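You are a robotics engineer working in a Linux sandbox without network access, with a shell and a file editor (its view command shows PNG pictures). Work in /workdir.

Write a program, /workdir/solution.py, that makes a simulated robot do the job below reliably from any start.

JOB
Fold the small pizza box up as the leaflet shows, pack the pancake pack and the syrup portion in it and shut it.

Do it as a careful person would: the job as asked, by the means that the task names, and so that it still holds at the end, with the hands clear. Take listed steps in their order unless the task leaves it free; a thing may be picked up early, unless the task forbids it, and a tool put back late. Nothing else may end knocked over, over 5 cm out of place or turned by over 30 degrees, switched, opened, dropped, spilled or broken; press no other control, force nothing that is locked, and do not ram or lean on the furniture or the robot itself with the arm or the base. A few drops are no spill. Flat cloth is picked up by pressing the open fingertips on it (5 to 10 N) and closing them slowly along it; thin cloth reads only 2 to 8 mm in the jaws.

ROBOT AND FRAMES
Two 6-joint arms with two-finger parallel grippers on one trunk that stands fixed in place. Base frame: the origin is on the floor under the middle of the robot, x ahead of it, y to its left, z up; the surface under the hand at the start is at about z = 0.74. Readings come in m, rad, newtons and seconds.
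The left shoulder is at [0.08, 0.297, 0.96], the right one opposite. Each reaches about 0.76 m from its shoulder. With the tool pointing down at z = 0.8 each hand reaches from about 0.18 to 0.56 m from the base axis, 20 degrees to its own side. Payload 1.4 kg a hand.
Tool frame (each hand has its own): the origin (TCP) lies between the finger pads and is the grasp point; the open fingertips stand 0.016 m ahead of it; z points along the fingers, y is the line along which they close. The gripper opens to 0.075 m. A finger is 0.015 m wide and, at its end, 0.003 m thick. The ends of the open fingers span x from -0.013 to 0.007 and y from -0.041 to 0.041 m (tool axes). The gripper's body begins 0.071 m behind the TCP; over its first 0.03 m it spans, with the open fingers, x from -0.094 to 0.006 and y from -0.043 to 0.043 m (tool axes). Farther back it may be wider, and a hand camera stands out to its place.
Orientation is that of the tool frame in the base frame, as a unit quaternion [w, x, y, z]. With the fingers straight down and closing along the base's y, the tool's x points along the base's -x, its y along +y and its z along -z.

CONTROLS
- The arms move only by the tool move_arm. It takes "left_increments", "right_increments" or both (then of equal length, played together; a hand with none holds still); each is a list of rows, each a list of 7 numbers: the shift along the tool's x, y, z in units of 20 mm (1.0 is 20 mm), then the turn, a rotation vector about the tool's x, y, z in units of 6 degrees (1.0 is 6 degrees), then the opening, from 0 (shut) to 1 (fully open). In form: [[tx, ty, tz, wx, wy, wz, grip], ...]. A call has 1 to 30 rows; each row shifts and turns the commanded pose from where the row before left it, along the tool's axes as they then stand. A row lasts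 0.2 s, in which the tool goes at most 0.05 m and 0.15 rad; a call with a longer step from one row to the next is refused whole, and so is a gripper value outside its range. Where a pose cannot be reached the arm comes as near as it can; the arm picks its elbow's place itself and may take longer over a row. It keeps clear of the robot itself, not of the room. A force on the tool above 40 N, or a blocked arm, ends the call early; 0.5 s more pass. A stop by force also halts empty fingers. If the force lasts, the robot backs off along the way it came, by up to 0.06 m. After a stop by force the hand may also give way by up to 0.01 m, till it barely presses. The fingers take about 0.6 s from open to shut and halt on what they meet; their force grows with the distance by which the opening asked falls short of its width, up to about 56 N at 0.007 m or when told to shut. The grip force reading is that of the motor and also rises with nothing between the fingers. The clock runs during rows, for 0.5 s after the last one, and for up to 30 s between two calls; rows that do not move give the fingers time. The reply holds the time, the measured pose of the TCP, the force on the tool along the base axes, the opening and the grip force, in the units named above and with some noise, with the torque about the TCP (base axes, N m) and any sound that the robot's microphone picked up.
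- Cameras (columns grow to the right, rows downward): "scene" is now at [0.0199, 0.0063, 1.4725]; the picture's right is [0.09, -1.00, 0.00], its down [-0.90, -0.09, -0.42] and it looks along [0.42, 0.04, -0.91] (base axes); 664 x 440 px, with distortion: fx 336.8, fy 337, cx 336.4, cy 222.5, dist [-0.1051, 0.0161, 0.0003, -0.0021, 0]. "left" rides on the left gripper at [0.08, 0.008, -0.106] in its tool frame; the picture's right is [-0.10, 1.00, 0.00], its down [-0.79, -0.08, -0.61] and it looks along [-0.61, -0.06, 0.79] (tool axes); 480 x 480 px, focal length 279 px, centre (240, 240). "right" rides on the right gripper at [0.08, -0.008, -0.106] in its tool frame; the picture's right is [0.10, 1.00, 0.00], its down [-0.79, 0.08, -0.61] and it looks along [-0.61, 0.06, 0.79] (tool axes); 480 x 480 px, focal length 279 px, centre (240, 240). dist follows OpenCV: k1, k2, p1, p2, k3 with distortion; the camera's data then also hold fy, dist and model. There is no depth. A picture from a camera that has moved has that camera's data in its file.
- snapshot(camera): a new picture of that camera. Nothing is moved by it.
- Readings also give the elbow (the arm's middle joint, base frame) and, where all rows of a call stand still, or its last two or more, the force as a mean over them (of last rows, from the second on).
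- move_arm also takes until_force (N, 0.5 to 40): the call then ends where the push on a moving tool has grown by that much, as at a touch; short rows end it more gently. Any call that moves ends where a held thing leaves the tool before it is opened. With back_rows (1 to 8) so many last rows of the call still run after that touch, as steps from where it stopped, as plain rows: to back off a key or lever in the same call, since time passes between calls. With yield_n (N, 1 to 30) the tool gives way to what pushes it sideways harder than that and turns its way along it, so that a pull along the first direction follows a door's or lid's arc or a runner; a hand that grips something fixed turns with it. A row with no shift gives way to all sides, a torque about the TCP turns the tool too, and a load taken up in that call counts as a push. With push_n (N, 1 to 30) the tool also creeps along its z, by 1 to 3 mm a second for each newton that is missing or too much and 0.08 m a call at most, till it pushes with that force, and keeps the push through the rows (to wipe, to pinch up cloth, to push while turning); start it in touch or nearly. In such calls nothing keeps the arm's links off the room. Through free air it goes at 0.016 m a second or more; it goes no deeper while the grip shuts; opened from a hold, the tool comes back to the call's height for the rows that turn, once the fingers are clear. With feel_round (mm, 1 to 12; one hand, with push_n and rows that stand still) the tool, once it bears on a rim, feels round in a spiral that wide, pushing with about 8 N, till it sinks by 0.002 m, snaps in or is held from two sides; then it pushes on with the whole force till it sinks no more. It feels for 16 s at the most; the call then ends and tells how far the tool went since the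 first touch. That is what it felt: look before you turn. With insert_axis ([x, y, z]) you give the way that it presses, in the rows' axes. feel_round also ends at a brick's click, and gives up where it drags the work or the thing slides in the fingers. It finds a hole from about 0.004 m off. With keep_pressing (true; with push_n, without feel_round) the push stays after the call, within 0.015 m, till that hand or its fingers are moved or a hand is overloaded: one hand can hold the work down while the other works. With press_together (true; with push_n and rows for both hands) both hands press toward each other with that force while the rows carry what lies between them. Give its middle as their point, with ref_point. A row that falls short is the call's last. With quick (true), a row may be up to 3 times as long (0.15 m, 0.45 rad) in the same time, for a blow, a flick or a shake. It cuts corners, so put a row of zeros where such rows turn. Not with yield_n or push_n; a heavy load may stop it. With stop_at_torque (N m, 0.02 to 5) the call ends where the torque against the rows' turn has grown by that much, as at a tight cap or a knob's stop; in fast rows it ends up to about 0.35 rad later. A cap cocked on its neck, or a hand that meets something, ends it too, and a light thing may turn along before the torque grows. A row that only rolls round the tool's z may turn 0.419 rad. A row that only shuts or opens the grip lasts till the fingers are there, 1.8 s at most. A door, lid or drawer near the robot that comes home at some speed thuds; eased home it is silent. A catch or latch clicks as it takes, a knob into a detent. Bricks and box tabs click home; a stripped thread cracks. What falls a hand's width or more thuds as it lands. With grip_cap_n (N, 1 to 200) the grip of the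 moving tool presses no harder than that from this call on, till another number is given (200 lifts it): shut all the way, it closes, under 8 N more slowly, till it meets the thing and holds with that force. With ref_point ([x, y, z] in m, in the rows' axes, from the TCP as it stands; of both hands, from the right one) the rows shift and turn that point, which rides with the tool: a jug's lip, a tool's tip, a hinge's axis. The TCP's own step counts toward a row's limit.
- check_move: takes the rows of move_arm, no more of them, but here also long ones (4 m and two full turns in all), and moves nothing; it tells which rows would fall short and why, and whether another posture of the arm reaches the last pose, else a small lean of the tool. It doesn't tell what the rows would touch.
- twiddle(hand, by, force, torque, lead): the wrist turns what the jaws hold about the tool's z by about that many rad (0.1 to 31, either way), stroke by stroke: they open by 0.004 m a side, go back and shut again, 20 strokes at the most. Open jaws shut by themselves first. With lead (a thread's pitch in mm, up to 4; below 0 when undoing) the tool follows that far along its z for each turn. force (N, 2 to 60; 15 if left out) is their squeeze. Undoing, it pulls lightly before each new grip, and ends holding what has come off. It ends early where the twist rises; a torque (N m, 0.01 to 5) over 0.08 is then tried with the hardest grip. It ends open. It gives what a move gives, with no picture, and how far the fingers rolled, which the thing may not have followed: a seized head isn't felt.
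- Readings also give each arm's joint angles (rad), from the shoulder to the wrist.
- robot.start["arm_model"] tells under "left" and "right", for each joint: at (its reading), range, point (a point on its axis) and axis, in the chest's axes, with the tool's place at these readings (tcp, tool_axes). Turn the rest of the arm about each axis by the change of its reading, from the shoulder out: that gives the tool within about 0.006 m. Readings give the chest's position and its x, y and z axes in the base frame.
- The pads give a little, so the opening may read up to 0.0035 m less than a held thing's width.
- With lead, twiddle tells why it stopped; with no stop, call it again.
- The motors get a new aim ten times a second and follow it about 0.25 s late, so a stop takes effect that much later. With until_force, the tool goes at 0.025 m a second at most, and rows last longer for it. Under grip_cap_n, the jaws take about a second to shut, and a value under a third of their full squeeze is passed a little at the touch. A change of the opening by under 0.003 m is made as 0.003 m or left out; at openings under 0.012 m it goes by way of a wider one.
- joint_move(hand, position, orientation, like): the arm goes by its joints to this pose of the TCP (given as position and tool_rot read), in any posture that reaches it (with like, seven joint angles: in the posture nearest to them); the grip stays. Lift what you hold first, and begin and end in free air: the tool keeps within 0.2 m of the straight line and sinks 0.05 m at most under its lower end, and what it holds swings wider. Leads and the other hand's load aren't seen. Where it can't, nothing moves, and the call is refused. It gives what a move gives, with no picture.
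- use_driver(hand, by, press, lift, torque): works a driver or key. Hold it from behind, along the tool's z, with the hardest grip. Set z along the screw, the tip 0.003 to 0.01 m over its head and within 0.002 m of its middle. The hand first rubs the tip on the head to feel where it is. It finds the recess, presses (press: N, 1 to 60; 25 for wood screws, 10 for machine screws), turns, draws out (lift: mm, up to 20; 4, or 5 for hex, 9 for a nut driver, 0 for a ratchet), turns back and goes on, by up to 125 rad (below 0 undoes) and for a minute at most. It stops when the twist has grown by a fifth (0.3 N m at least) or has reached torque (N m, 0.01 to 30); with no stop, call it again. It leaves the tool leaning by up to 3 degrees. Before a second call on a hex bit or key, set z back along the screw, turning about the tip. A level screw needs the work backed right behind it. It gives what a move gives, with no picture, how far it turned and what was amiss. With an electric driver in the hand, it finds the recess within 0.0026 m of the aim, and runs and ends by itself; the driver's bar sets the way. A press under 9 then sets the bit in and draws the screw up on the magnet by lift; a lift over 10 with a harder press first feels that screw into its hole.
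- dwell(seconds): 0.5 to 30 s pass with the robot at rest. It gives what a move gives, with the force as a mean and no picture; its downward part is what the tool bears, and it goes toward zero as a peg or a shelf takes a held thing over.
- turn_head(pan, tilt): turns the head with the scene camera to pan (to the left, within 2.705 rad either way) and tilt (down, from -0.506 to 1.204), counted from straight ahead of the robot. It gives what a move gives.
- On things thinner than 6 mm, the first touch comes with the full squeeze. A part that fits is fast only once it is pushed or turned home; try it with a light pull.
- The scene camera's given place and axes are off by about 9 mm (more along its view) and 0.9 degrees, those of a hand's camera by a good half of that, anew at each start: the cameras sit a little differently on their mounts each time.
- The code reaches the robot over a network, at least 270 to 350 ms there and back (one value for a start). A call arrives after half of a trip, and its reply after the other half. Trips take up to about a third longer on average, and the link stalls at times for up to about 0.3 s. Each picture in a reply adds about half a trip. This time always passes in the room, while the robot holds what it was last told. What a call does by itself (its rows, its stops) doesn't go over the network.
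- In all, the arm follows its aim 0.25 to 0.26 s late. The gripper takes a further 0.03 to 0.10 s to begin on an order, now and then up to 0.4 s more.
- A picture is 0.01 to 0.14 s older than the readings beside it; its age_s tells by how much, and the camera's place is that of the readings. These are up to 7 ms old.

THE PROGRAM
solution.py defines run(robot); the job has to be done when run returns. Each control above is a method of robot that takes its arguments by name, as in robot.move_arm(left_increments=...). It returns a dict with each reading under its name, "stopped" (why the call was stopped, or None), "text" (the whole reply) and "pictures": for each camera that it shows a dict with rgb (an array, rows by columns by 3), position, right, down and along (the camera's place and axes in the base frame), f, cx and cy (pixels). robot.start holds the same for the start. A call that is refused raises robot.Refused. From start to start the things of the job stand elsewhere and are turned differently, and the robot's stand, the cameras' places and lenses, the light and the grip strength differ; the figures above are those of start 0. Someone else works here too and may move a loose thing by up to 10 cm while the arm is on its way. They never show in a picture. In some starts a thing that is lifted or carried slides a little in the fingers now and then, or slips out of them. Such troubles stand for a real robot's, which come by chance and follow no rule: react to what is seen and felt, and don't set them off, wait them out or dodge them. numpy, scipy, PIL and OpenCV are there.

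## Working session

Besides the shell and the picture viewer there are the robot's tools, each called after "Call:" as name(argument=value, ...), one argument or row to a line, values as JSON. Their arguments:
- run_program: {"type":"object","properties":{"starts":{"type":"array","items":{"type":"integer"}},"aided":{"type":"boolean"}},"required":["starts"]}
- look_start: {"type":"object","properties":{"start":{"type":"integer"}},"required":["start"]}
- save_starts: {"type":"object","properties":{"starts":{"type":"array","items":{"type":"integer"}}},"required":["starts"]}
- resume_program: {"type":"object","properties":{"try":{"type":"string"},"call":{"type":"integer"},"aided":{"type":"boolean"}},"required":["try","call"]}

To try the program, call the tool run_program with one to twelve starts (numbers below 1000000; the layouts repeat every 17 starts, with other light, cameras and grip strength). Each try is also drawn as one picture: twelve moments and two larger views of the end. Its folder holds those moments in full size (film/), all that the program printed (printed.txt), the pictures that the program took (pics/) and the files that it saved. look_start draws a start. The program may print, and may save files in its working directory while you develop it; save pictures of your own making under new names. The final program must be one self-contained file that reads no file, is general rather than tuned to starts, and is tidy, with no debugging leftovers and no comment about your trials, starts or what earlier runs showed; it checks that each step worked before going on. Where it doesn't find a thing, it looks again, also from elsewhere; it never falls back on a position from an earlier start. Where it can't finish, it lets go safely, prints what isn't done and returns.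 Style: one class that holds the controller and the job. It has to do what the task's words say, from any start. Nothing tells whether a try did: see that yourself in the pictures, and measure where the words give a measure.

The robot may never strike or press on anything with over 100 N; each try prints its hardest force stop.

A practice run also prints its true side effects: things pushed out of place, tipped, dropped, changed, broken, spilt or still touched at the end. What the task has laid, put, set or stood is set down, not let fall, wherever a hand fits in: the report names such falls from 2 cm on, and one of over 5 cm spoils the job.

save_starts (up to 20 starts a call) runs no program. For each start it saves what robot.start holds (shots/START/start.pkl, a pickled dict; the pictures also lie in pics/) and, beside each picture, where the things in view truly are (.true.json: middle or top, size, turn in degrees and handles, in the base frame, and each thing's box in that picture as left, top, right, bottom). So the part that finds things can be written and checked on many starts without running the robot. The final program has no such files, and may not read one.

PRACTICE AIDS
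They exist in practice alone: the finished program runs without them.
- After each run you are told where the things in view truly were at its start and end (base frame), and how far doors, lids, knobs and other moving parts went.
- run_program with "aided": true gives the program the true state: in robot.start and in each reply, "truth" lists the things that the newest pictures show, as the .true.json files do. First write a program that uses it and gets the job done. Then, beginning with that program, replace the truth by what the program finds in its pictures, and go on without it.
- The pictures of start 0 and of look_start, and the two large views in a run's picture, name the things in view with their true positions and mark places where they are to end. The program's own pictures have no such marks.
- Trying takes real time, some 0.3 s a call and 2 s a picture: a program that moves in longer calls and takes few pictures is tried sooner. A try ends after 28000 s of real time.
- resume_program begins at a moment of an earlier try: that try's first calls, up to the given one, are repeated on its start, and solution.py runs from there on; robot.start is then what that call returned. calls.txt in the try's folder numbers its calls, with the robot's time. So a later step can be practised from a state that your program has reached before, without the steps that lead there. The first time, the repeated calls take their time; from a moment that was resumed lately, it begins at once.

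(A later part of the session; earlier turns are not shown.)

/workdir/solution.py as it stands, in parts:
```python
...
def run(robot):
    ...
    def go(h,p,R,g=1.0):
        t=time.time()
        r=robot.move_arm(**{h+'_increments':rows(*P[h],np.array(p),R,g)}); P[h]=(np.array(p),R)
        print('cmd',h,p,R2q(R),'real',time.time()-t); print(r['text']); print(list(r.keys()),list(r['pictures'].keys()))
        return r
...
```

View /workdir/tmp/a.png

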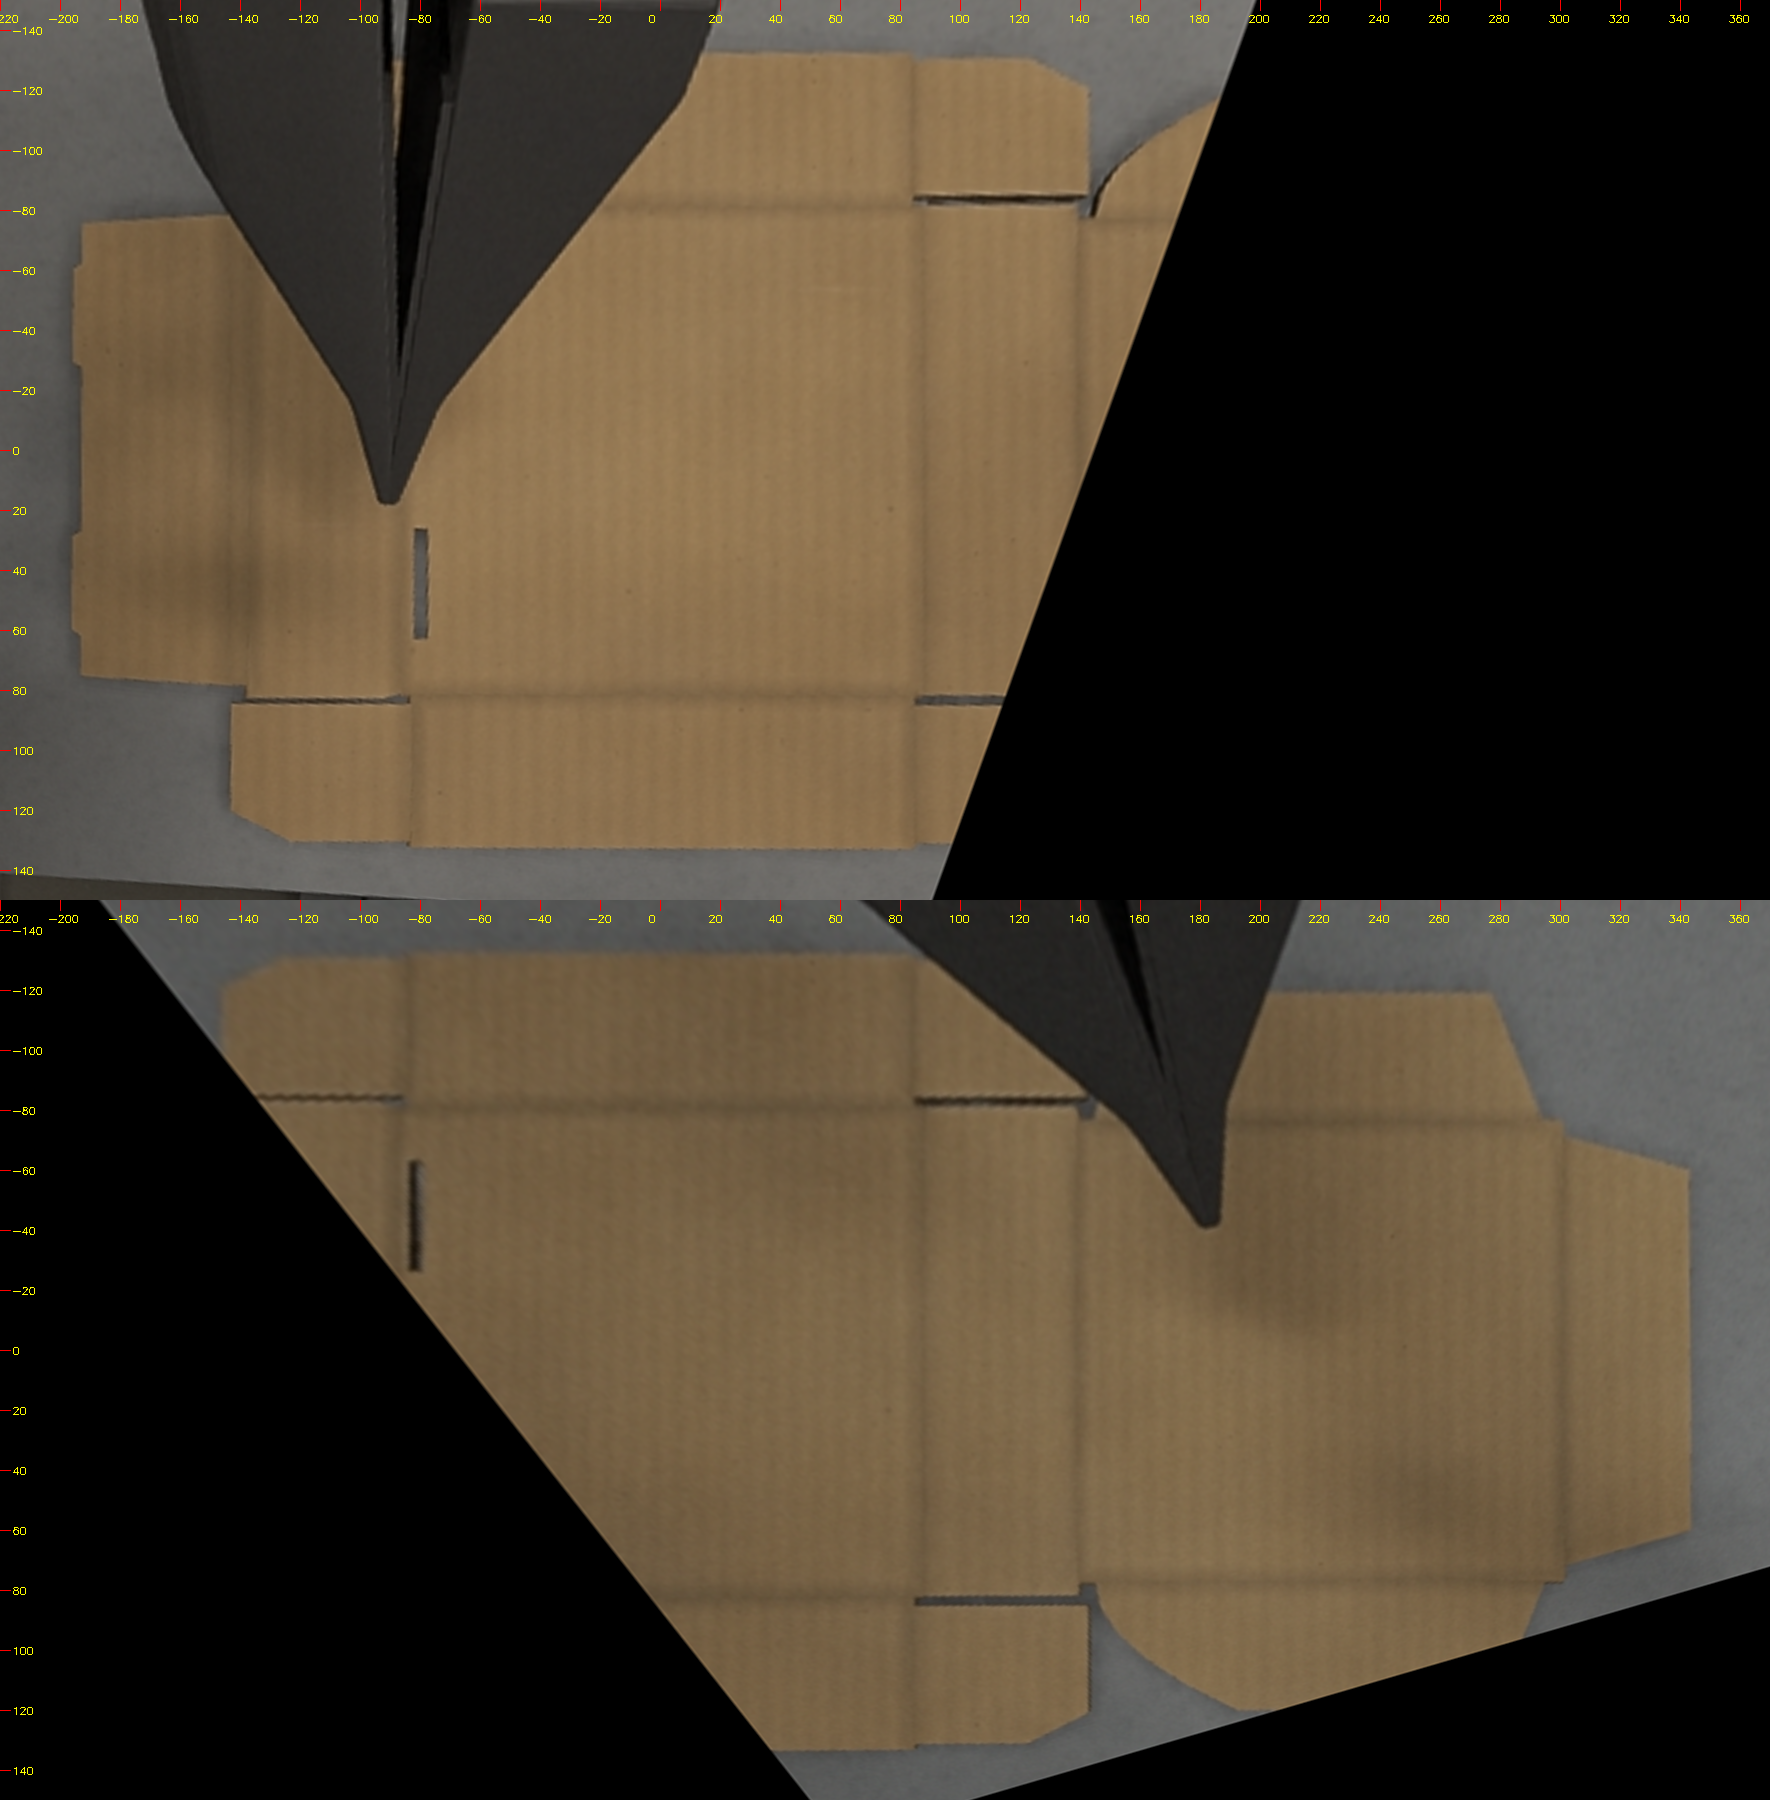

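```bash
cd /workdir; cat > dev/lib.py <<'EOF'
import numpy as np, pickle, time, cv2
from scipy.spatial.transform import Rotation as Rot
np.set_printoptions(precision=4,suppress=True,linewidth=200)
A=np.array
def q2R(q): return Rot.from_quat([q[1],q[2],q[3],q[0]]).as_matrix()
def R2q(R):
    q=Rot.from_matrix(R).as_quat(); return [q[3],q[0],q[1],q[2]]
def rot(v): return cv2.Rodrigues(A(v,float))[0]
def log(R): return Rot.from_matrix(R).as_rotvec()
def Rz(d): return rot([0,0,np.radians(d)])
def Ry(d): return rot([0,np.radians(d),0])
def Rx(d): return rot([np.radians(d),0,0])
def down(yaw,pitch=0,roll=0):
    "yaw: heading of tool -x; pitch>0: fingers point along heading; roll>0: fingers point to left of heading"
    return Rz(yaw)@Ry(-pitch)@Rx(roll)@np.diag([-1.,1,-1])
class Kin:
    def __init__(s,m,chest=(0,0,0.96)):
        idx=[0,1,3,4,5,6]
        s.at=A(m['at'])[idx]; s.lim=A(m['range'])[idx]; s.pt=A(m['point'])[idx]+chest
        s.ax=A(m['axis'])[idx]; s.ax/=np.linalg.norm(s.ax,axis=1)[:,None]
        s.p=A(m['tcp'])+chest; u,_,v=np.linalg.svd(A(m['tool_axes']).T); s.R=u@v
    def fk(s,q,full=False):
        R=np.eye(3);t=np.zeros(3);P=[];X=[]
        for i in range(6):
            P.append(R@s.pt[i]+t);X.append(R@s.ax[i])
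            Q=rot(s.ax[i]*(q[i]-s.at[i])); t=t+R@(s.pt[i]-Q@s.pt[i]); R=R@Q
        p=R@s.p+t; R=R@s.R
        return (p,R,A(P),A(X)) if full else (p,R)
    def ik(s,p,R,q=None,n=40):
        q=A(s.at if q is None else q,float)
        for _ in range(n):
            p0,R0,P,X=s.fk(q,True)
            e=np.r_[p-p0,0.2*cv2.Rodrigues(R@R0.T)[0].ravel()]
            if np.linalg.norm(e)<1e-4: break
            J=np.vstack([np.cross(X,p0-P).T,0.2*X.T])
            dq=np.linalg.solve(J.T@J+1e-4*np.eye(6),J.T@e); dq*=min(1,0.5/np.abs(dq).max())
            q=np.clip(q+dq,s.lim[:,0],s.lim[:,1])
        return q,np.linalg.norm(e)
def rows(p0,R0,p1,R1,g,v=0.04,w=0.14,n=None):
    rv=log(R0.T@R1)
    n=n or int(max(1,np.ceil(np.linalg.norm(p1-p0)/v),np.ceil(np.linalg.norm(rv)/w)))
    out=[];R=R0
    for i in range(n):
        out.append([float(x) for x in list(R.T@(p1-p0)/n/0.02)+list(rv/n/np.radians(6))+[g]]); R=R@rot(rv/n)
    return out
EOF
cat > dev/e2.py <<'EOF'
def run(robot):
    s=robot.start
    P={h:(np.array(s[h+'_position']),q2R(s[h+'_tool_rot'])) for h in ['left','right']}
    def show(r,h,tag=''):
        p=A(r[h+'_position']);R=q2R(r[h+'_tool_rot'])
        print(tag,r['time_s'],h,'p',p,'err',(p-P[h][0])*1000,'rot',np.degrees(log(R@P[h][1].T)).round(1),'F',r[h+'_ft_force'],r['stopped'],[ (k,r[k]) for k in r if k not in s and 'allow' not in k])
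    def go(h,p,R=None,g=0.0,v=0.04,**kw):
        if R is None: R=P[h][1]
        r=robot.move_arm(**{h+'_increments':rows(*P[h],np.array(p),R,g,v)},**kw); P[h]=(np.array(p),R)
        show(r,h); return r
    h='left'
    go(h,[0.366,0.077,0.85],down(-35,0))
    robot.snapshot(camera='left')
    for z in [0.78,0.77,0.765,0.76,0.755,0.75,0.745,0.74]:
        go(h,[0.366,0.077,z],v=0.01)
    robot.snapshot(camera='left')
    show(robot.dwell(seconds=2),h,'dwell')
    go(h,[0.366,0.077,0.74])
    go(h,[0.366,0.077,0.74])
    go(h,[0.366,0.077,0.78])
    robot.snapshot(camera='left')
    go(h,[0.366,0.077,0.80])
    print('until force')
    r=go(h,[0.366,0.077,0.72],until_force=5)
    P[h]=(np.array(r[h+'_position']),q2R(r[h+'_tool_rot']))
    show(robot.dwell(seconds=1),h,'dwell')
    go(h,P[h][0]+[0,0,0.03])
    go(h,[0.366,0.077,0.765])
    r=robot.move_arm(left_increments=[[0]*7]*8,push_n=10,keep_pressing=True); show(r,h,'push')
    show(robot.dwell(seconds=2),h,'dwell')
    robot.snapshot(camera='left')
    P[h]=(np.array(r[h+'_position']),q2R(r[h+'_tool_rot']))
    go(h,P[h][0]+[0,0,0.03])
    go(h,[0.366,0.077,0.765])
    r=robot.move_arm(left_increments=[[0]*7]*8,push_n=10); show(r,h,'push')
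    show(robot.dwell(seconds=2),h,'dwell')
    P[h]=(np.array(r[h+'_position']),q2R(r[h+'_tool_rot']))
    go(h,P[h][0]+[0,0,0.03])
    print('small steps')
    for i in range(6): go(h,P[h][0]+[0.002,0,0])
    for i in range(6): go(h,P[h][0]+[-0.002,0,0])
    for i in range(4): go(h,P[h][0]+[0,0.002,0])
    for i in range(4): go(h,P[h][0]+[0,-0.002,0])
    print('drag')
    go(h,[0.366,0.077,0.748],v=0.01)
    r=go(h,[0.366,0.04,0.748],v=0.005); print(r['truth'][0])
    r=go(h,[0.366,0.04,0.80]); print(r['truth'][0])
EOF
cat dev/lib.py dev/e2.py > solution.py
```

```text
(no output)
```

Call:
run_program(
  starts=[15],
  aided=true,
)

```text
start 15: the program ran to its end; ended at 71 s after 52 calls; force stops 0; side effects: none; picture: runs/003_start15/film.png
truly, at the start (base frame, m): small pizza box middle [0.366, 0.077, 0.741], turned -177.0 degrees; pancake pack middle [0.451, 0.386, 0.751], turned 76.0 degrees; small pizza box inside top [0.366, 0.075, 0.743], turned -177.0 degrees; syrup portion middle [0.339, -0.407, 0.749], turned 131.0 degrees; small pizza box lid flap middle [0.384, -0.244, 0.741], turned to 0.0 degrees (shut 90.0, open 0.0); small pizza box right lid wing middle [0.282, -0.151, 0.741], turned to 0.0 degrees (shut 90.0, open 0.0); small pizza box inner wall middle [0.356, 0.246, 0.741], turned to -0.0 degrees (shut 90.0, open 0.0); small pizza box wall top middle [0.358, 0.218, 0.741], turned to -0.0 degrees (shut 90.0, open 0.0); small pizza box lid middle [0.378, -0.142, 0.741], turned to 0.0 degrees (shut 90.0, open 0.0); small pizza box right front ear middle [0.252, 0.183, 0.741], turned to -0.0 degrees (shut 90.0, open 0.0); small pizza box front wall middle [0.359, 0.189, 0.741], turned to -0.0 degrees (shut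 90.0, open 0.0); small pizza box left lid wing middle [0.475, -0.14, 0.741], turned to 0.0 degrees (shut 90.0, open 0.0)
truly, at the end (base frame, m): small pizza box middle [0.365, 0.073, 0.741], turned -177.0 degrees; pancake pack middle [0.451, 0.386, 0.751], turned 76.0 degrees; small pizza box inside top [0.365, 0.071, 0.743], turned -177.0 degrees; syrup portion middle [0.339, -0.407, 0.749], turned 131.0 degrees; small pizza box back wall middle [0.371, -0.04, 0.742], turned to 0.0 degrees (shut 90.0, open 0.0); small pizza box right side middle [0.258, 0.066, 0.742], turned to 0.0 degrees (shut 90.0, open 0.0); small pizza box left side middle [0.472, 0.079, 0.742], turned to 0.0 degrees (shut 90.0, open 0.0); small pizza box front wall middle [0.358, 0.185, 0.742], turned to 0.0 degrees (shut 90.0, open 0.0); small pizza box right back ear middle [0.264, -0.045, 0.742], turned to 0.0 degrees (shut 90.0, open 0.0); small pizza box left back ear middle [0.478, -0.033, 0.742], turned to 0.0 degrees (shut 90.0, open 0.0); small pizza box wall top middle [0.357, 0.213, 0.742], turned to -0.0 degrees (shut 90.0, open 0.0); small pizza box right front ear middle [0.251, 0.179, 0.742], turned to 0.0 degrees (shut 90.0, open 0.0); small pizza box left front ear middle [0.465, 0.191, 0.742], turned to 0.0 degrees (shut 90.0, open 0.0); small pizza box inner wall middle [0.355, 0.242, 0.742], turned to -0.0 degrees (shut 90.0, open 0.0); small pizza box lid middle [0.377, -0.146, 0.742], turned to -0.0 degrees (shut 90.0, open 0.0); small pizza box right lid wing middle [0.281, -0.155, 0.742], turned to 0.0 degrees (shut 90.0, open 0.0)
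truly, parts that move: small pizza box lid flap turns from 90 (shut) to 0 (open) degrees: 0 at the start, 0 to 0 on the way, 0 at the end; small pizza box right lid wing turns from 90 (shut) to 0 (open) degrees: 0 at the start, 0 to 0 on the way, 0 at the end; small pizza box inner wall turns from 90 (shut) to 0 (open) degrees: -0 at the start, -0 to -0 on the way, -0 at the end; small pizza box wall top turns from 90 (shut) to 0 (open) degrees: -0 at the start, -0 to -0 on the way, -0 at the end; small pizza box lid turns from 90 (shut) to 0 (open) degrees: 0 at the start, 0 to 0 on the way, -0 at the end; small pizza box right front ear turns from 90 (shut) to 0 (open) degrees: -0 at the start, -0 to -0 on the way, 0 at the end; small pizza box front wall turns from 90 (shut) to 0 (open) degrees: -0 at the start, -0 to -0 on the way, 0 at the end; small pizza box left lid wing turns from 90 (shut) to 0 (open) degrees: 0 at the start, 0 to 0 on the way, 0 at the end
 err [ -0.1  -0.4 -21.4] rot [-0.3 -0.3  0.1] F [-1.8, 0.5, -0.5] None []
 48.4 left p [0.3732 0.0776 0.7673] err [  0.1   0.5 -21.3] rot [-0.3 -0.3  0.1] F [0.1, -0.2, 0.4] None []
 49.4 left p [0.3749 0.0773 0.7678] err [ -0.2   0.2 -20.8] rot [-0.3 -0.3  0.1] F [0.1, 0.4, 0.3] None []
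 50.5 left p [0.3768 0.0773 0.767 ] err [ -0.3   0.2 -21.6] rot [-0.3 -0.1 -0. ] F [-0.6, 0.7, 0.6] None []
 51.5 left p [0.3745 0.0785 0.7658] err [ -0.6   1.4 -22.8] rot [-0.1  0.  -0. ] F [0.7, -0.3, -0.9] None []
 52.6 left p [0.3728 0.079  0.7648] err [ -0.3   1.9 -23.8] rot [-0.   0.3  0. ] F [0.2, 0.4, -0.6] None []
 53.7 left p [0.371  0.0798 0.7648] err [ -0.1   2.7 -23.8] rot [ 0.1  0.3 -0.1] F [1.8, 0.0, -0.2] None []
 54.7 left p [0.369  0.0793 0.7637] err [ -0.1   2.2 -24.9] rot [0.1 0.3 0. ] F [0.5, 0.0, 0.4] None []
 55.8 left p [0.3675 0.08   0.7641] err [  0.4   2.9 -24.5] rot [0.1 0.3 0. ] F [2.6, -0.6, -1.1] None []
 56.9 left p [0.3652 0.0803 0.7649] err [  0.1   3.2 -23.7] rot [0.1 0.3 0. ] F [0.9, 0.4, -0.5] None []
 57.9 left p [0.3645 0.0815 0.7647] err [ -0.6   2.4 -23.9] rot [0.1 0.3 0. ] F [0.5, -0.5, -0.5] None []
 59.0 left p [0.3639 0.0828 0.7649] err [ -1.2   1.7 -23.7] rot [0.1 0.2 0.1] F [0.3, -0.6, 0.4] None []
 60.0 left p [0.364  0.0842 0.7648] err [ -1.1   1.1 -23.8] rot [0.1 0.3 0.1] F [1.0, -0.1, -0.7] None []
 61.1 left p [0.3631 0.0862 0.7651] err [ -2.    1.1 -23.5] rot [0.1 0.2 0.1] F [0.1, -0.6, 0.2] None []
 62.1 left p [0.3633 0.0854 0.7654] err [ -1.8   2.3 -23.2] rot [0.1 0.2 0. ] F [-0.9, 0.1, -0.2] None []
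 63.2 left p [0.3636 0.0844 0.7655] err [ -1.5   3.3 -23.1] rot [0.1 0.2 0. ] F [-1.9, 0.8, 0.4] None []
 64.3 left p [0.3653 0.0821 0.7668] err [  0.2   3.  -21.8] rot [-0.2 -0.2 -0. ] F [-0.5, 0.5, 0.4] None []
 65.4 left p [0.3661 0.0786 0.7676] err [  1.    1.5 -21. ] rot [-0.3 -0.3 -0. ] F [0.9, -0.2, -0.9] None []
drag
 67.2 left p [0.3672 0.0788 0.7579] err [1.2 1.8 9.9] rot [-0.1  0.   0.1] F [-2.1, 2.0, 13.6] None []
 69.7 left p [0.3666 0.0732 0.7587] err [ 0.6 33.2 10.7] rot [6.5 0.8 0. ] F [0.5, 6.9, 14.1] None []
{'name': 'small pizza box', 'centre': [0.366, 0.077, 0.741], 'size': [0.163, 0.173, 0.003], 'yaw': -177.0, 'tilt': 0, 'foot_top_z': [0.74, 0.743]}
 71.0 left p [0.3623 0.0465 0.7757] err [ -3.7   6.5 -24.3] rot [ 1.5  0.9 -0.4] F [-0.2, 0.1, -0.5] None []
{'name': 'small pizza box', 'centre': [0.365, 0.073, 0.741], 'size': [0.163, 0.173, 0.003], 'yaw': -177.0, 'tilt': 0, 'foot_top_z': [0.74, 0.743]}
```

```bash
cd /workdir; head -27 runs/003_start15/printed.txt | cut -c1-330
```

```text
 3.1 left p [0.363  0.0773 0.8522] err [-3.   0.3  2.2] rot [ 0.1 -0.1 -0.2] F [-2.1, 1.7, -0.7] None []
 6.0 left p [0.3659 0.0762 0.783 ] err [-0.1 -0.8  3. ] rot [-0.1 -0.3 -0. ] F [0.4, -0.3, -0.4] None []
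 7.2 left p [0.3669 0.0755 0.7729] err [ 0.9 -1.5  2.9] rot [-0.1 -0.3 -0. ] F [-1.0, 0.3, 0.8] None []
 8.2 left p [0.3667 0.0751 0.7676] err [ 0.7 -1.9  2.6] rot [-0.1 -0.2 -0. ] F [-1.3, 0.2, -0.1] None []
 9.4 left p [0.3669 0.075  0.762 ] err [ 0.9 -2.   2. ] rot [-0.1 -0.3 -0. ] F [0.1, -0.2, 0.6] None []
 10.5 left p [0.3672 0.0751 0.7599] err [ 1.2 -1.9  4.9] rot [-0.1 -0.3 -0. ] F [0.1, -0.1, 2.7] None []
 11.6 left p [0.3674 0.0752 0.7595] err [ 1.4 -1.8  9.5] rot [-0.1 -0.4 -0. ] F [-1.0, 0.5, 3.9] None []
 12.7 left p [0.3672 0.0749 0.7591] err [ 1.2 -2.1 14.1] rot [-0.1 -0.4 -0. ] F [-1.5, 0.2, 6.6] None []
 13.7 left p [0.3673 0.0751 0.7587] err [ 1.3 -1.9 18.7] rot [-0.1 -0.4 -0. ] F [-1.0, 0.7, 9.9] None []
dwell 17.1 left p [0.3672 0.0748 0.7589] err [ 1.2 -2.2 18.9] rot [-0.1 -0.4 -0. ] F [-0.9, 0.1, 8.6] None [('left_mean force', [-1.21, 0.52, 8.98]), ('right_mean force', [-0.13, 0.11, 0.08])]
 18.2 left p [0.3672 0.0748 0.7589] err [ 1.2 -2.2 18.9] rot [-0.1 -0.4 -0. ] F [-1.0, 1.2, 8.1] None [('left_mean force', [-1.29, 0.74, 9.03]), ('right_mean force', [0.05, -0.1, -0.1])]
 19.2 left p [0.3672 0.0748 0.7589] err [ 1.2 -2.2 18.9] rot [-0.1 -0.4 -0. ] F [-0.5, 0.8, 8.6] None [('left_mean force', [-1.12, 0.52, 8.92]), ('right_mean force', [-0.46, -0.22, -0.16])]
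 20.6 left p [0.362  0.078  0.7754] err [-4.   1.  -4.6] rot [ 0.6  0.7 -0.1] F [1.0, -0.4, -1.2] None []
 22.2 left p [0.3651 0.0769 0.7972] err [-0.9 -0.1 -2.8] rot [ 0.1  0.1 -0. ] F [-1.2, 1.2, 0.0] None []
until force
 25.4 left p [0.3667 0.076  0.7613] err [ 0.7 -1.  41.3] rot [ 0.1 -0.1 -0. ] F [0.5, -0.3, -0.3] stopped in row 3 (left hand): the force on the tool changed by as much as was asked; the commanded pose now lies on the row's line, as far along as the tool got [('stopped in row 3 (left hand)', "the force on the tool changed by as 
dwell 27.2 left p [0.3656 0.0763 0.7607] err [-1.1  0.3 -0.6] rot [0.1 0.2 0. ] F [0.3, 0.6, -0.1] None [('left_mean force', [0.08, -0.36, 0.26]), ('right_mean force', [0.22, -0.02, 0.01])]
 28.3 left p [0.3652 0.078  0.7878] err [-1.5  2.  -3.5] rot [0.2 0.3 0. ] F [0.2, -0.8, -1.1] None []
 29.4 left p [0.3652 0.076  0.765 ] err [-0.8 -1.   0. ] rot [-0.2 -0.2 -0. ] F [0.2, 0.0, 0.6] None []
push 31.8 left p [0.366 0.076 0.759] err [ 0. -1. -6.] rot [-0.2 -0.2 -0. ] F [-1.9, 1.9, 7.8] None [('left_mean force', [-0.98, 0.63, 5.71]), ('left_still pressing with', 10), ('right_mean force', [-0.03, -0.05, -0.11])]
dwell 34.7 left p [0.3658 0.0756 0.7588] err [-0.2 -1.4 -6.2] rot [-0.2 -0.2 -0. ] F [-2.6, 0.7, 11.0] None [('left_mean force', [-1.44, 1.17, 10.12]), ('left_still pressing with', 10), ('right_mean force', [0.07, 0.01, 0.05])]
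 36.4 left p [0.362  0.079  0.7622] err [ -4.    3.  -26.8] rot [0.8 1.1 0. ] F [2.2, -0.6, -1.1] None []
 37.5 left p [0.365  0.0768 0.7588] err [-1.  -0.2 -6.2] rot [0.2 0.3 0. ] F [-2.1, 1.3, 8.6] None []
push 40.0 left p [0.3651 0.0771 0.7586] err [-0.9  0.1 -6.4] rot [0.2 0.3 0. ] F [-0.8, 0.5, 11.2] None [('left_mean force', [-1.27, 0.54, 9.5]), ('right_mean force', [-0.11, -0.26, 0.09])]
dwell 42.9 left p [0.3651 0.0771 0.7586] err [-0.9  0.1 -6.4] rot [0.1 0.4 0.1] F [-1.1, 0.3, 10.4] None [('left_mean force', [-1.28, 0.52, 10.29]), ('right_mean force', [0.2, -0.13, 0.28])]
 44.0 left p [0.3627 0.0791 0.7618] err [ -2.4   2.  -26.8] rot [0.4 0.7 0. ] F [0.9, -1.7, -1.0] None []
small steps
```

```bash
cd /workdir; cat >> dev/lib.py <<'EOF'
SHORT={'right side':'RS','left side':'LS','right front ear':'RF','left front ear':'LF','right back ear':'RB','left back ear':'LB','front wall':'FW','wall top':'WT','inner wall':'IW','back wall':'BW','lid':'LID','right lid wing':'RW','left lid wing':'LW','lid flap':'FL'}
class Ctl:
    def __init__(s,robot):
        s.robot=robot; s.r=robot.start; st=robot.start
        s.cmd={h:(A(st[h+'_position']),q2R(st[h+'_tool_rot'])) for h in ('left','right')}
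        s.g={h:min(1,st[h+'_grip_width']/0.075) for h in ('left','right')}
        s.kin={h:Kin(st['arm_model'][h]) for h in ('left','right')} if 'arm_model' in st else None
        s.truth=st.get('truth'); s.frame(); s.n=0; s.logs=[]
    def frame(s):
        for t in s.truth or []:
            if t['name']=='small pizza box': s.c=A([*t['centre'][:2],0.74]); s.yaw=t['yaw']; s.B=Rz(s.yaw)
    def W(s,p): return s.c+s.B@A(p,float)/1000
    def b(s,p): return s.B.T@(A(p)-s.c)*1000
    def meas(s,h): return A(s.r[h+'_position']),q2R(s.r[h+'_tool_rot'])
    def tip(s,h):
        p,R=s.meas(h); return p+R[:,2]*0.016
    def state(s):
        o=''
        for t in s.truth or []:
            n=t['name'].replace('small pizza box ','')
            if n=='small pizza box': o='box %s %s t%s z%s '%(s.b(t['centre'])[:2].round(0),t['yaw'],t['tilt'],t['centre'][2])+o
            elif n in SHORT and abs(t['now'])>0.9: o+='%s%.0f '%(SHORT[n],t['now'])
        return o
    def show(s,hs,tag=''):
        r=s.r; o='%s[%.0f]'%(tag,r['time_s'])
        for h in hs:
            p,R=s.meas(h)
            o+=' %s tip%s e%s F%s'%(h[0],s.b(s.tip(h)).round(0),(s.B.T@(p-s.cmd[h][0])*1000).round(0),(s.B.T@A(r[h+'_ft_force'])).round(0))
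        ex=[(k,str(r[k])[:90]) for k in r if k not in s.robot.start and 'allow' not in k and 'mean' not in k]
        print(o,'|',s.state(),ex or '')
    def run(s,paths,tag='',v=0.04,w=0.14,quiet=False,**kw):
        "paths: hand -> list of (tcp,R,grip[,nrows])"
        out={}
        for h,path in paths.items():
            out[h]=[]
            for wp in path:
                p,R,g=wp[:3]
                g=s.g[h] if g is None else g
                out[h]+=rows(*s.cmd[h],A(p),R,g,v,w,wp[3] if len(wp)>3 else None); s.cmd[h]=(A(p),R); s.g[h]=g
        n=max(map(len,out.values()))
        for h in out: out[h]+=[[0]*6+[s.g[h]]]*(n-len(out[h]))
        for i in range(0,n,30):
            s.r=s.robot.move_arm(**{h+'_increments':out[h][i:i+30] for h in out},**kw); s.truth=s.r.get('truth')
            if not quiet: s.show(list(out),tag)
            if s.r['stopped'] or any('out of reach' in k for k in s.r):
                for h in out: s.cmd[h]=s.meas(h)
                break
        return s.r
    def T(s,p,R=None,h=None):
        "tip at box point p (mm), R in box frame"
        R=s.B@R if R is not None else s.cmd[h][1]
        return s.W(p)-R[:,2]*0.016,R
    def go(s,h,p,R=None,g=None,tag='',**kw):
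        return s.run({h:[(*s.T(p,R,h),g)]},tag,**kw)
    def path(s,h,pts,R=None,g=None,tag='',**kw):
        return s.run({h:[(*s.T(p,R,h),g) for p in pts]},tag,**kw)
    def snap(s,*cams):
        for c in cams:
            r=s.robot.snapshot(camera=c); s.truth=r.get('truth')
            s.logs.append(dict(cam=c,pic=r['pictures'][c],r={k:v for k,v in s.r.items() if k!='pictures'},truth=s.truth))
        print('   snap',cams,s.state())
        return r['pictures'][c]
    def save(s): pickle.dump(dict(logs=s.logs,model=s.robot.start.get('arm_model')),open('log.pkl','wb'))
EOF
cat > dev/e3.py <<'EOF'
def run(robot):
    c=Ctl(robot)
    # gripper photos: right camera looks at left gripper
    c.run({'left':[(A([0.40,0.03,0.88]),down(0,0),0.0)],'right':[(A([0.36,-0.12,0.87]),down(90,45),1.0)]})
    c.snap('right','scene')
    c.run({'left':[(A([0.40,0.03,0.88]),down(-90,0),0.0)]})
    c.snap('right')
    c.run({'left':[(A([0.40,0.03,0.88]),down(-90,0),1.0)]})
    c.snap('right')
    c.run({'left':[(A([0.40,0.03,0.88]),down(0,0),1.0)]})
    c.snap('right')
    c.run({'left':[(A([0.36,0.12,0.88]),down(-35,0),0.0)],'right':[(A([0.42,-0.12,0.87]),down(0,0),0.0)]})
    # box frame: heading 180 = base +x
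    c.go('left',[30,-50,20],down(180-35,0))
    c.go('left',[30,-50,-20],v=0.01)
    h='right'
    c.go(h,[-150,20,60],down(180,0))
    c.go(h,[-150,20,20]); c.snap('right','left')
    c.go(h,[-150,20,-6],v=0.01)
    for x in [-140,-130,-120,-110]:
        c.go(h,[x,20,-6],v=0.005)
    c.snap('right')
    for x,z in [(-110,0),(-110,6),(-110,12),(-108,20),(-100,30),(-90,35),(-80,35),(-70,30),(-60,25),(-50,20)]:
        c.go(h,[x,20,z],v=0.005)
    c.snap('right','left')
    c.go(h,[-110,20,30],v=0.02)
    c.go(h,[-110,20,90],v=0.02)
    c.snap('right','left','scene')
    c.r=robot.dwell(seconds=10); c.snap('right')
    c.save()
EOF
cat dev/lib.py dev/e3.py > solution.py
```

```text
(no output)
```

Call:
run_program(
  starts=[15],
  aided=true,
)

```text
start 15: the program ran to its end; ended at 60 s after 41 calls; force stops 0; side effects: pancake box is still touched; picture: runs/004_start15/film.png
truly, at the start (base frame, m): small pizza box middle [0.366, 0.077, 0.741], turned -177.0 degrees; pancake pack middle [0.451, 0.386, 0.751], turned 76.0 degrees; small pizza box inside top [0.366, 0.075, 0.743], turned -177.0 degrees; syrup portion middle [0.339, -0.407, 0.749], turned 131.0 degrees; small pizza box lid flap middle [0.384, -0.244, 0.741], turned to 0.0 degrees (shut 90.0, open 0.0); small pizza box right lid wing middle [0.282, -0.151, 0.741], turned to 0.0 degrees (shut 90.0, open 0.0); small pizza box inner wall middle [0.356, 0.246, 0.741], turned to -0.0 degrees (shut 90.0, open 0.0); small pizza box wall top middle [0.358, 0.218, 0.741], turned to -0.0 degrees (shut 90.0, open 0.0); small pizza box lid middle [0.378, -0.142, 0.741], turned to 0.0 degrees (shut 90.0, open 0.0); small pizza box right front ear middle [0.252, 0.183,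 0.741], turned to -0.0 degrees (shut 90.0, open 0.0); small pizza box front wall middle [0.359, 0.189, 0.741], turned to -0.0 degrees (shut 90.0, open 0.0); small pizza box left lid wing middle [0.475, -0.14, 0.741], turned to 0.0 degrees (shut 90.0, open 0.0)
truly, at the end (base frame, m): small pizza box middle [0.366, 0.077, 0.741], turned -177.0 degrees; pancake pack middle [0.451, 0.386, 0.751], turned 76.0 degrees; small pizza box inside top [0.366, 0.075, 0.743], turned -177.0 degrees; syrup portion middle [0.339, -0.407, 0.749], turned 131.0 degrees; small pizza box front wall middle [0.359, 0.189, 0.741], turned to 0.0 degrees (shut 90.0, open 0.0); small pizza box left side middle [0.473, 0.083, 0.741], turned to 0.0 degrees (shut 90.0, open 0.0); small pizza box wall top middle [0.358, 0.218, 0.742], turned to -0.0 degrees (shut 90.0, open 0.0); small pizza box left back ear middle [0.479, -0.029, 0.742], turned to 0.0 degrees (shut 90.0, open 0.0); small pizza box right front ear middle [0.252, 0.183, 0.741], turned to 0.0 degrees (shut 90.0, open 0.0); small pizza box right side middle [0.259, 0.071, 0.741], turned to 0.0 degrees (shut 90.0, open 0.0); small pizza box inner wall middle [0.356, 0.246, 0.742], turned to -0.0 degrees (shut 90.0, open 0.0); small pizza box back wall middle [0.372, -0.035, 0.741], turned to 0.0 degrees (shut 90.0, open 0.0); small pizza box left front ear middle [0.466, 0.195, 0.741], turned to 0.0 degrees (shut 90.0, open 0.0); small pizza box left lid wing middle [0.475, -0.14, 0.742], turned to -0.0 degrees (shut 90.0, open 0.0); small pizza box right back ear middle [0.265, -0.041, 0.742], turned to 0.0 degrees (shut 90.0, open 0.0); small pizza box lid middle [0.378, -0.142, 0.742], turned to -0.0 degrees (shut 90.0, open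 0.0)
truly, parts that move: small pizza box lid flap turns from 90 (shut) to 0 (open) degrees: 0 at the start, 0 to 0 on the way, 0 at the end; small pizza box right lid wing turns from 90 (shut) to 0 (open) degrees: 0 at the start, 0 to 0 on the way, 0 at the end; small pizza box inner wall turns from 90 (shut) to 0 (open) degrees: -0 at the start, -0 to -0 on the way, -0 at the end; small pizza box wall top turns from 90 (shut) to 0 (open) degrees: -0 at the start, -0 to -0 on the way, -0 at the end; small pizza box lid turns from 90 (shut) to 0 (open) degrees: 0 at the start, 0 to 0 on the way, -0 at the end; small pizza box right front ear turns from 90 (shut) to 0 (open) degrees: -0 at the start, -0 to -0 on the way, 0 at the end; small pizza box front wall turns from 90 (shut) to 0 (open) degrees: -0 at the start, -0 to -0 on the way, 0 at the end; small pizza box left lid wing turns from 90 (shut) to 0 (open) degrees: 0 at the start, 0 to 0 on the way, -0 at the end
of reach, approached as far as the arm can', "row 2 (row 2: the arm can't take that pose from this posture; short by 0.007 m and 0.0 rad")]
[36] r tip[-92.  88.  55.] e[16. 68. 35.] F[-0.  0. -1.] | box [0. 0.] -177.0 t0 z0.741  [('right hand out of reach, approached as far as the arm can', "row 2 (row 2: the arm can't take that pose from this posture; short by 0.006 m and 0.0 rad")]
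[38] r tip[-90.  85.  55.] e[10. 65. 25.] F[-0.  1.  0.] | box [0. 0.] -177.0 t0 z0.741  [('right hand out of reach, approached as far as the arm can', "row 2 (row 2: the arm can't take that pose from this posture; short by 0.006 m and 0.0 rad")]
[39] r tip[-89.  81.  52.] e[ 1. 61. 17.] F[-0.  0. -0.] | box [0. 0.] -177.0 t0 z0.741  [('right hand out of reach, approached as far as the arm can', "row 2 (row 2: the arm can't take that pose from this posture; short by 0.006 m and 0.0 rad")]
[40] r tip[-86.  77.  52.] e[-6. 57. 17.] F[-1.  1.  0.] | box [0. 0.] -177.0 t0 z0.741  [('right hand out of reach, approached as far as the arm can', "row 2 (row 2: the arm can't take that pose from this posture; short by 0.006 m and 0.0 rad")]
[42] r tip[-87.  73.  52.] e[-17.  53.  22.] F[-0. -0.  1.] | box [0. 0.] -177.0 t0 z0.741  [('right hand out of reach, approached as far as the arm can', 'row 2 (row 2: the arm would meet the other arm; short by 0.005 m and 0.0 rad)')]
[43] r tip[-85.  75.  53.] e[-25.  55.  28.] F[0. 0. 1.] | box [0. 0.] -177.0 t0 z0.741  [('right hand out of reach, approached as far as the arm can', 'row 1 (row 1: the arm would meet the other arm; short by 0.005 m and 0.0 rad)')]
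[44] r tip[-85.  75.  53.] e[-35.  55.  33.] F[-0. -0.  1.] | box [0. 0.] -177.0 t0 z0.741  [('right hand out of reach, approached as far as the arm can', 'row 1 (row 1: the arm would meet the other arm; short by 0.005 m and 0.0 rad)')]
   snap ('right', 'left') box [0. 0.] -177.0 t0 z0.741 
[46] r tip[-85.  75.  53.] e[25. 55. 23.] F[-0.  0.  0.] | box [0. 0.] -177.0 t0 z0.741  [('right hand out of reach, approached as far as the arm can', "row 1 (row 1: the arm can't take that pose from this posture; short by 0.017 m and 0.0 rad")]
[47] r tip[-85.  75.  53.] e[ 25.  55. -37.] F[1. 1. 0.] | box [0. 0.] -177.0 t0 z0.741  [('right hand out of reach, approached as far as the arm can', "row 1 (row 1: the arm can't take that pose from this posture; short by 0.017 m and 0.0 rad")]
   snap ('right', 'left', 'scene') box [0. 0.] -177.0 t0 z0.741 
   snap ('right',) box [0. 0.] -177.0 t0 z0.741
```

```bash
cd /workdir; head -20 runs/004_start15/printed.txt | cut -c1-260; ls runs/004_start15 runs/004_start15/pics | grep -v json | tr '\n' ' '; cat > dev/mont.py <<'EOF'
import sys,glob,cv2,numpy as np,os
# mont.py run [cam filter] [start:end] [cols] [scale]
d=sorted(glob.glob('/workdir/runs/%s*'%sys.argv[1]))[-1]
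cams=sys.argv[2].split(',') if len(sys.argv)>2 else ['left','right','scene']
fs=[f for f in sorted(glob.glob(d+'/pics/*.png')) if any(c in os.path.basename(f) for c in cams) and not os.path.basename(f).startswith('000')]
if len(sys.argv)>3: fs=eval('fs[%s]'%sys.argv[3])
cols=int(sys.argv[4]) if len(sys.argv)>4 else 4; S=int(sys.argv[5]) if len(sys.argv)>5 else 480
ims=[]
for f in fs:
    im=cv2.imread(f)
    if im.shape[1]!=480: im=im[60:360,170:470]
    else: im=im[::-1,::-1]
    im=cv2.resize(im,(S,S),interpolation=cv2.INTER_CUBIC if S>im.shape[0] else cv2.INTER_AREA); im=(255*(im/255.)**0.75).astype(np.uint8)
    cv2.putText(im,os.path.basename(f)[:-4],(4,16),0,0.55,(0,255,255),1); ims.append(im)
while len(ims)%cols: ims.append(ims[0]*0)
cv2.imwrite('/workdir/tmp/a.png',np.vstack([np.hstack(ims[i:i+cols]) for i in range(0,len(ims),cols)]))
EOF
python3 dev/mont.py 004 left,right,scene 0:6 3 600
```

```text
[3] l tip[-30.  49. 126.] e[ 1. -0.  2.] F[ 3. -2. -1.] r tip[ 17. 188. 118.] e[ 2.  3. -0.] F[ 1. -0.  0.] | box [0. 0.] -177.0 t0 z0.741  
   snap ('right', 'scene') box [0. 0.] -177.0 t0 z0.741 
[8] l tip[-32.  48. 121.] e[-0. -1. -3.] F[ 1. -1. -0.] | box [0. 0.] -177.0 t0 z0.741  
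   snap ('right',) box [0. 0.] -177.0 t0 z0.741 
[10] l tip[-31.  49. 123.] e[ 1. -0. -1.] F[ 0.  0. -0.] | box [0. 0.] -177.0 t0 z0.741  
   snap ('right',) box [0. 0.] -177.0 t0 z0.741 
[14] l tip[-30.  49. 122.] e[ 2.  0. -2.] F[ 3. -2. -1.] | box [0. 0.] -177.0 t0 z0.741  
   snap ('right',) box [0. 0.] -177.0 t0 z0.741 
[18] l tip[  5. -44. 122.] e[ 1. -0. -2.] F[-0. -0. -0.] r tip[-43. 198. 116.] e[ 1. -1.  2.] F[ 0.  0. -1.] | box [0. 0.] -177.0 t0 z0.741  
[19] l tip[ 28. -50.  22.] e[-2. -0.  2.] F[-1.  1.  1.] | box [0. 0.] -177.0 t0 z0.741  
[21] l tip[ 28. -50.   2.] e[-2.  0. 22.] F[ 1. -2. 14.] | box [0. 0.] -177.0 t0 z0.741  
[22] r tip[-89. 120.  88.] e[ 61. 100.  28.] F[-0.  1.  1.] | box [0. 0.] -177.0 t0 z0.741  [('right hand out of reach, approached as far as the arm can', 'row 3 (row 3: joint 4 at its end (1 is at the shoulder); short by 0.01 m and 0.0 rad)')]
[23] r tip[-83. 122.  71.] e[ 66. 102.  51.] F[-2. -1. -0.] | box [0. 0.] -177.0 t0 z0.741  [('right hand out of reach, approached as far as the arm can', 'row 1 (row 1: joint 4 at its end (1 is at the shoulder); short by 0.033 m and 0.0 rad)')]
   snap ('right', 'left') box [0. 0.] -177.0 t0 z0.741 
[26] r tip[-98. 112.  91.] e[53. 93. 97.] F[ 1. -0. -0.] | box [0. 0.] -177.0 t0 z0.741  [('right hand out of reach, approached as far as the arm can', 'row 1 (row 1: joint 4 at its end (1 is at the shoulder); short by 0.007 m and 0.0 rad)')]
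[27] r tip[-98. 109.  88.] e[42. 90. 94.] F[1. 1. 1.] | box [0. 0.] -177.0 t0 z0.741  [('right hand out of reach, approached as far as the arm can', 'row 2 (row 2: joint 4 at its end (1 is at the shoulder); short by 0.004 m and 0.0 rad)')]
[28] r tip[-101.  103.   84.] e[30. 83. 90.] F[-0.  0.  1.] | box [0. 0.] -177.0 t0 z0.741  [('right hand out of reach, approached as far as the arm can', 'row 3 (row 3: joint 4 at its end (1 is at the shoulder); short by 0.006 m and 0.0 rad)')]
[30] r tip[-84. 109.  54.] e[34. 88. 60.] F[ 0.  0. -1.] | box [0. 0.] -177.0 t0 z0.741  [('right hand out of reach, approached as far as the arm can', "row 2 (row 2: the arm can't take that pose from this posture; short by 0.006 m and 0.0 rad")]
[31] r tip[-91. 103.  53.] e[20. 83. 59.] F[-1.  0. -2.] | box [0. 0.] -177.0 t0 z0.741  [('right hand out of reach, approached as far as the arm can', "row 2 (row 2: the arm can't take that pose from this posture; short by 0.006 m and 0.0 rad")]
   snap ('right',) box [0. 0.] -177.0 t0 z0.741 
runs/004_start15: calls.txt film film.png log.pkl pics printed.txt solution.py  runs/004_start15/pics: 000_left.png 000_right.png 000_scene.png 002_right.png 003_scene.png 005_right.png 008_right.png 010_right.png 018_right.png 019_left.png 026_right.png 039_right.png 040_left.png 044_right.png 045_left.png 046_scene.png 049_right.png 
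```

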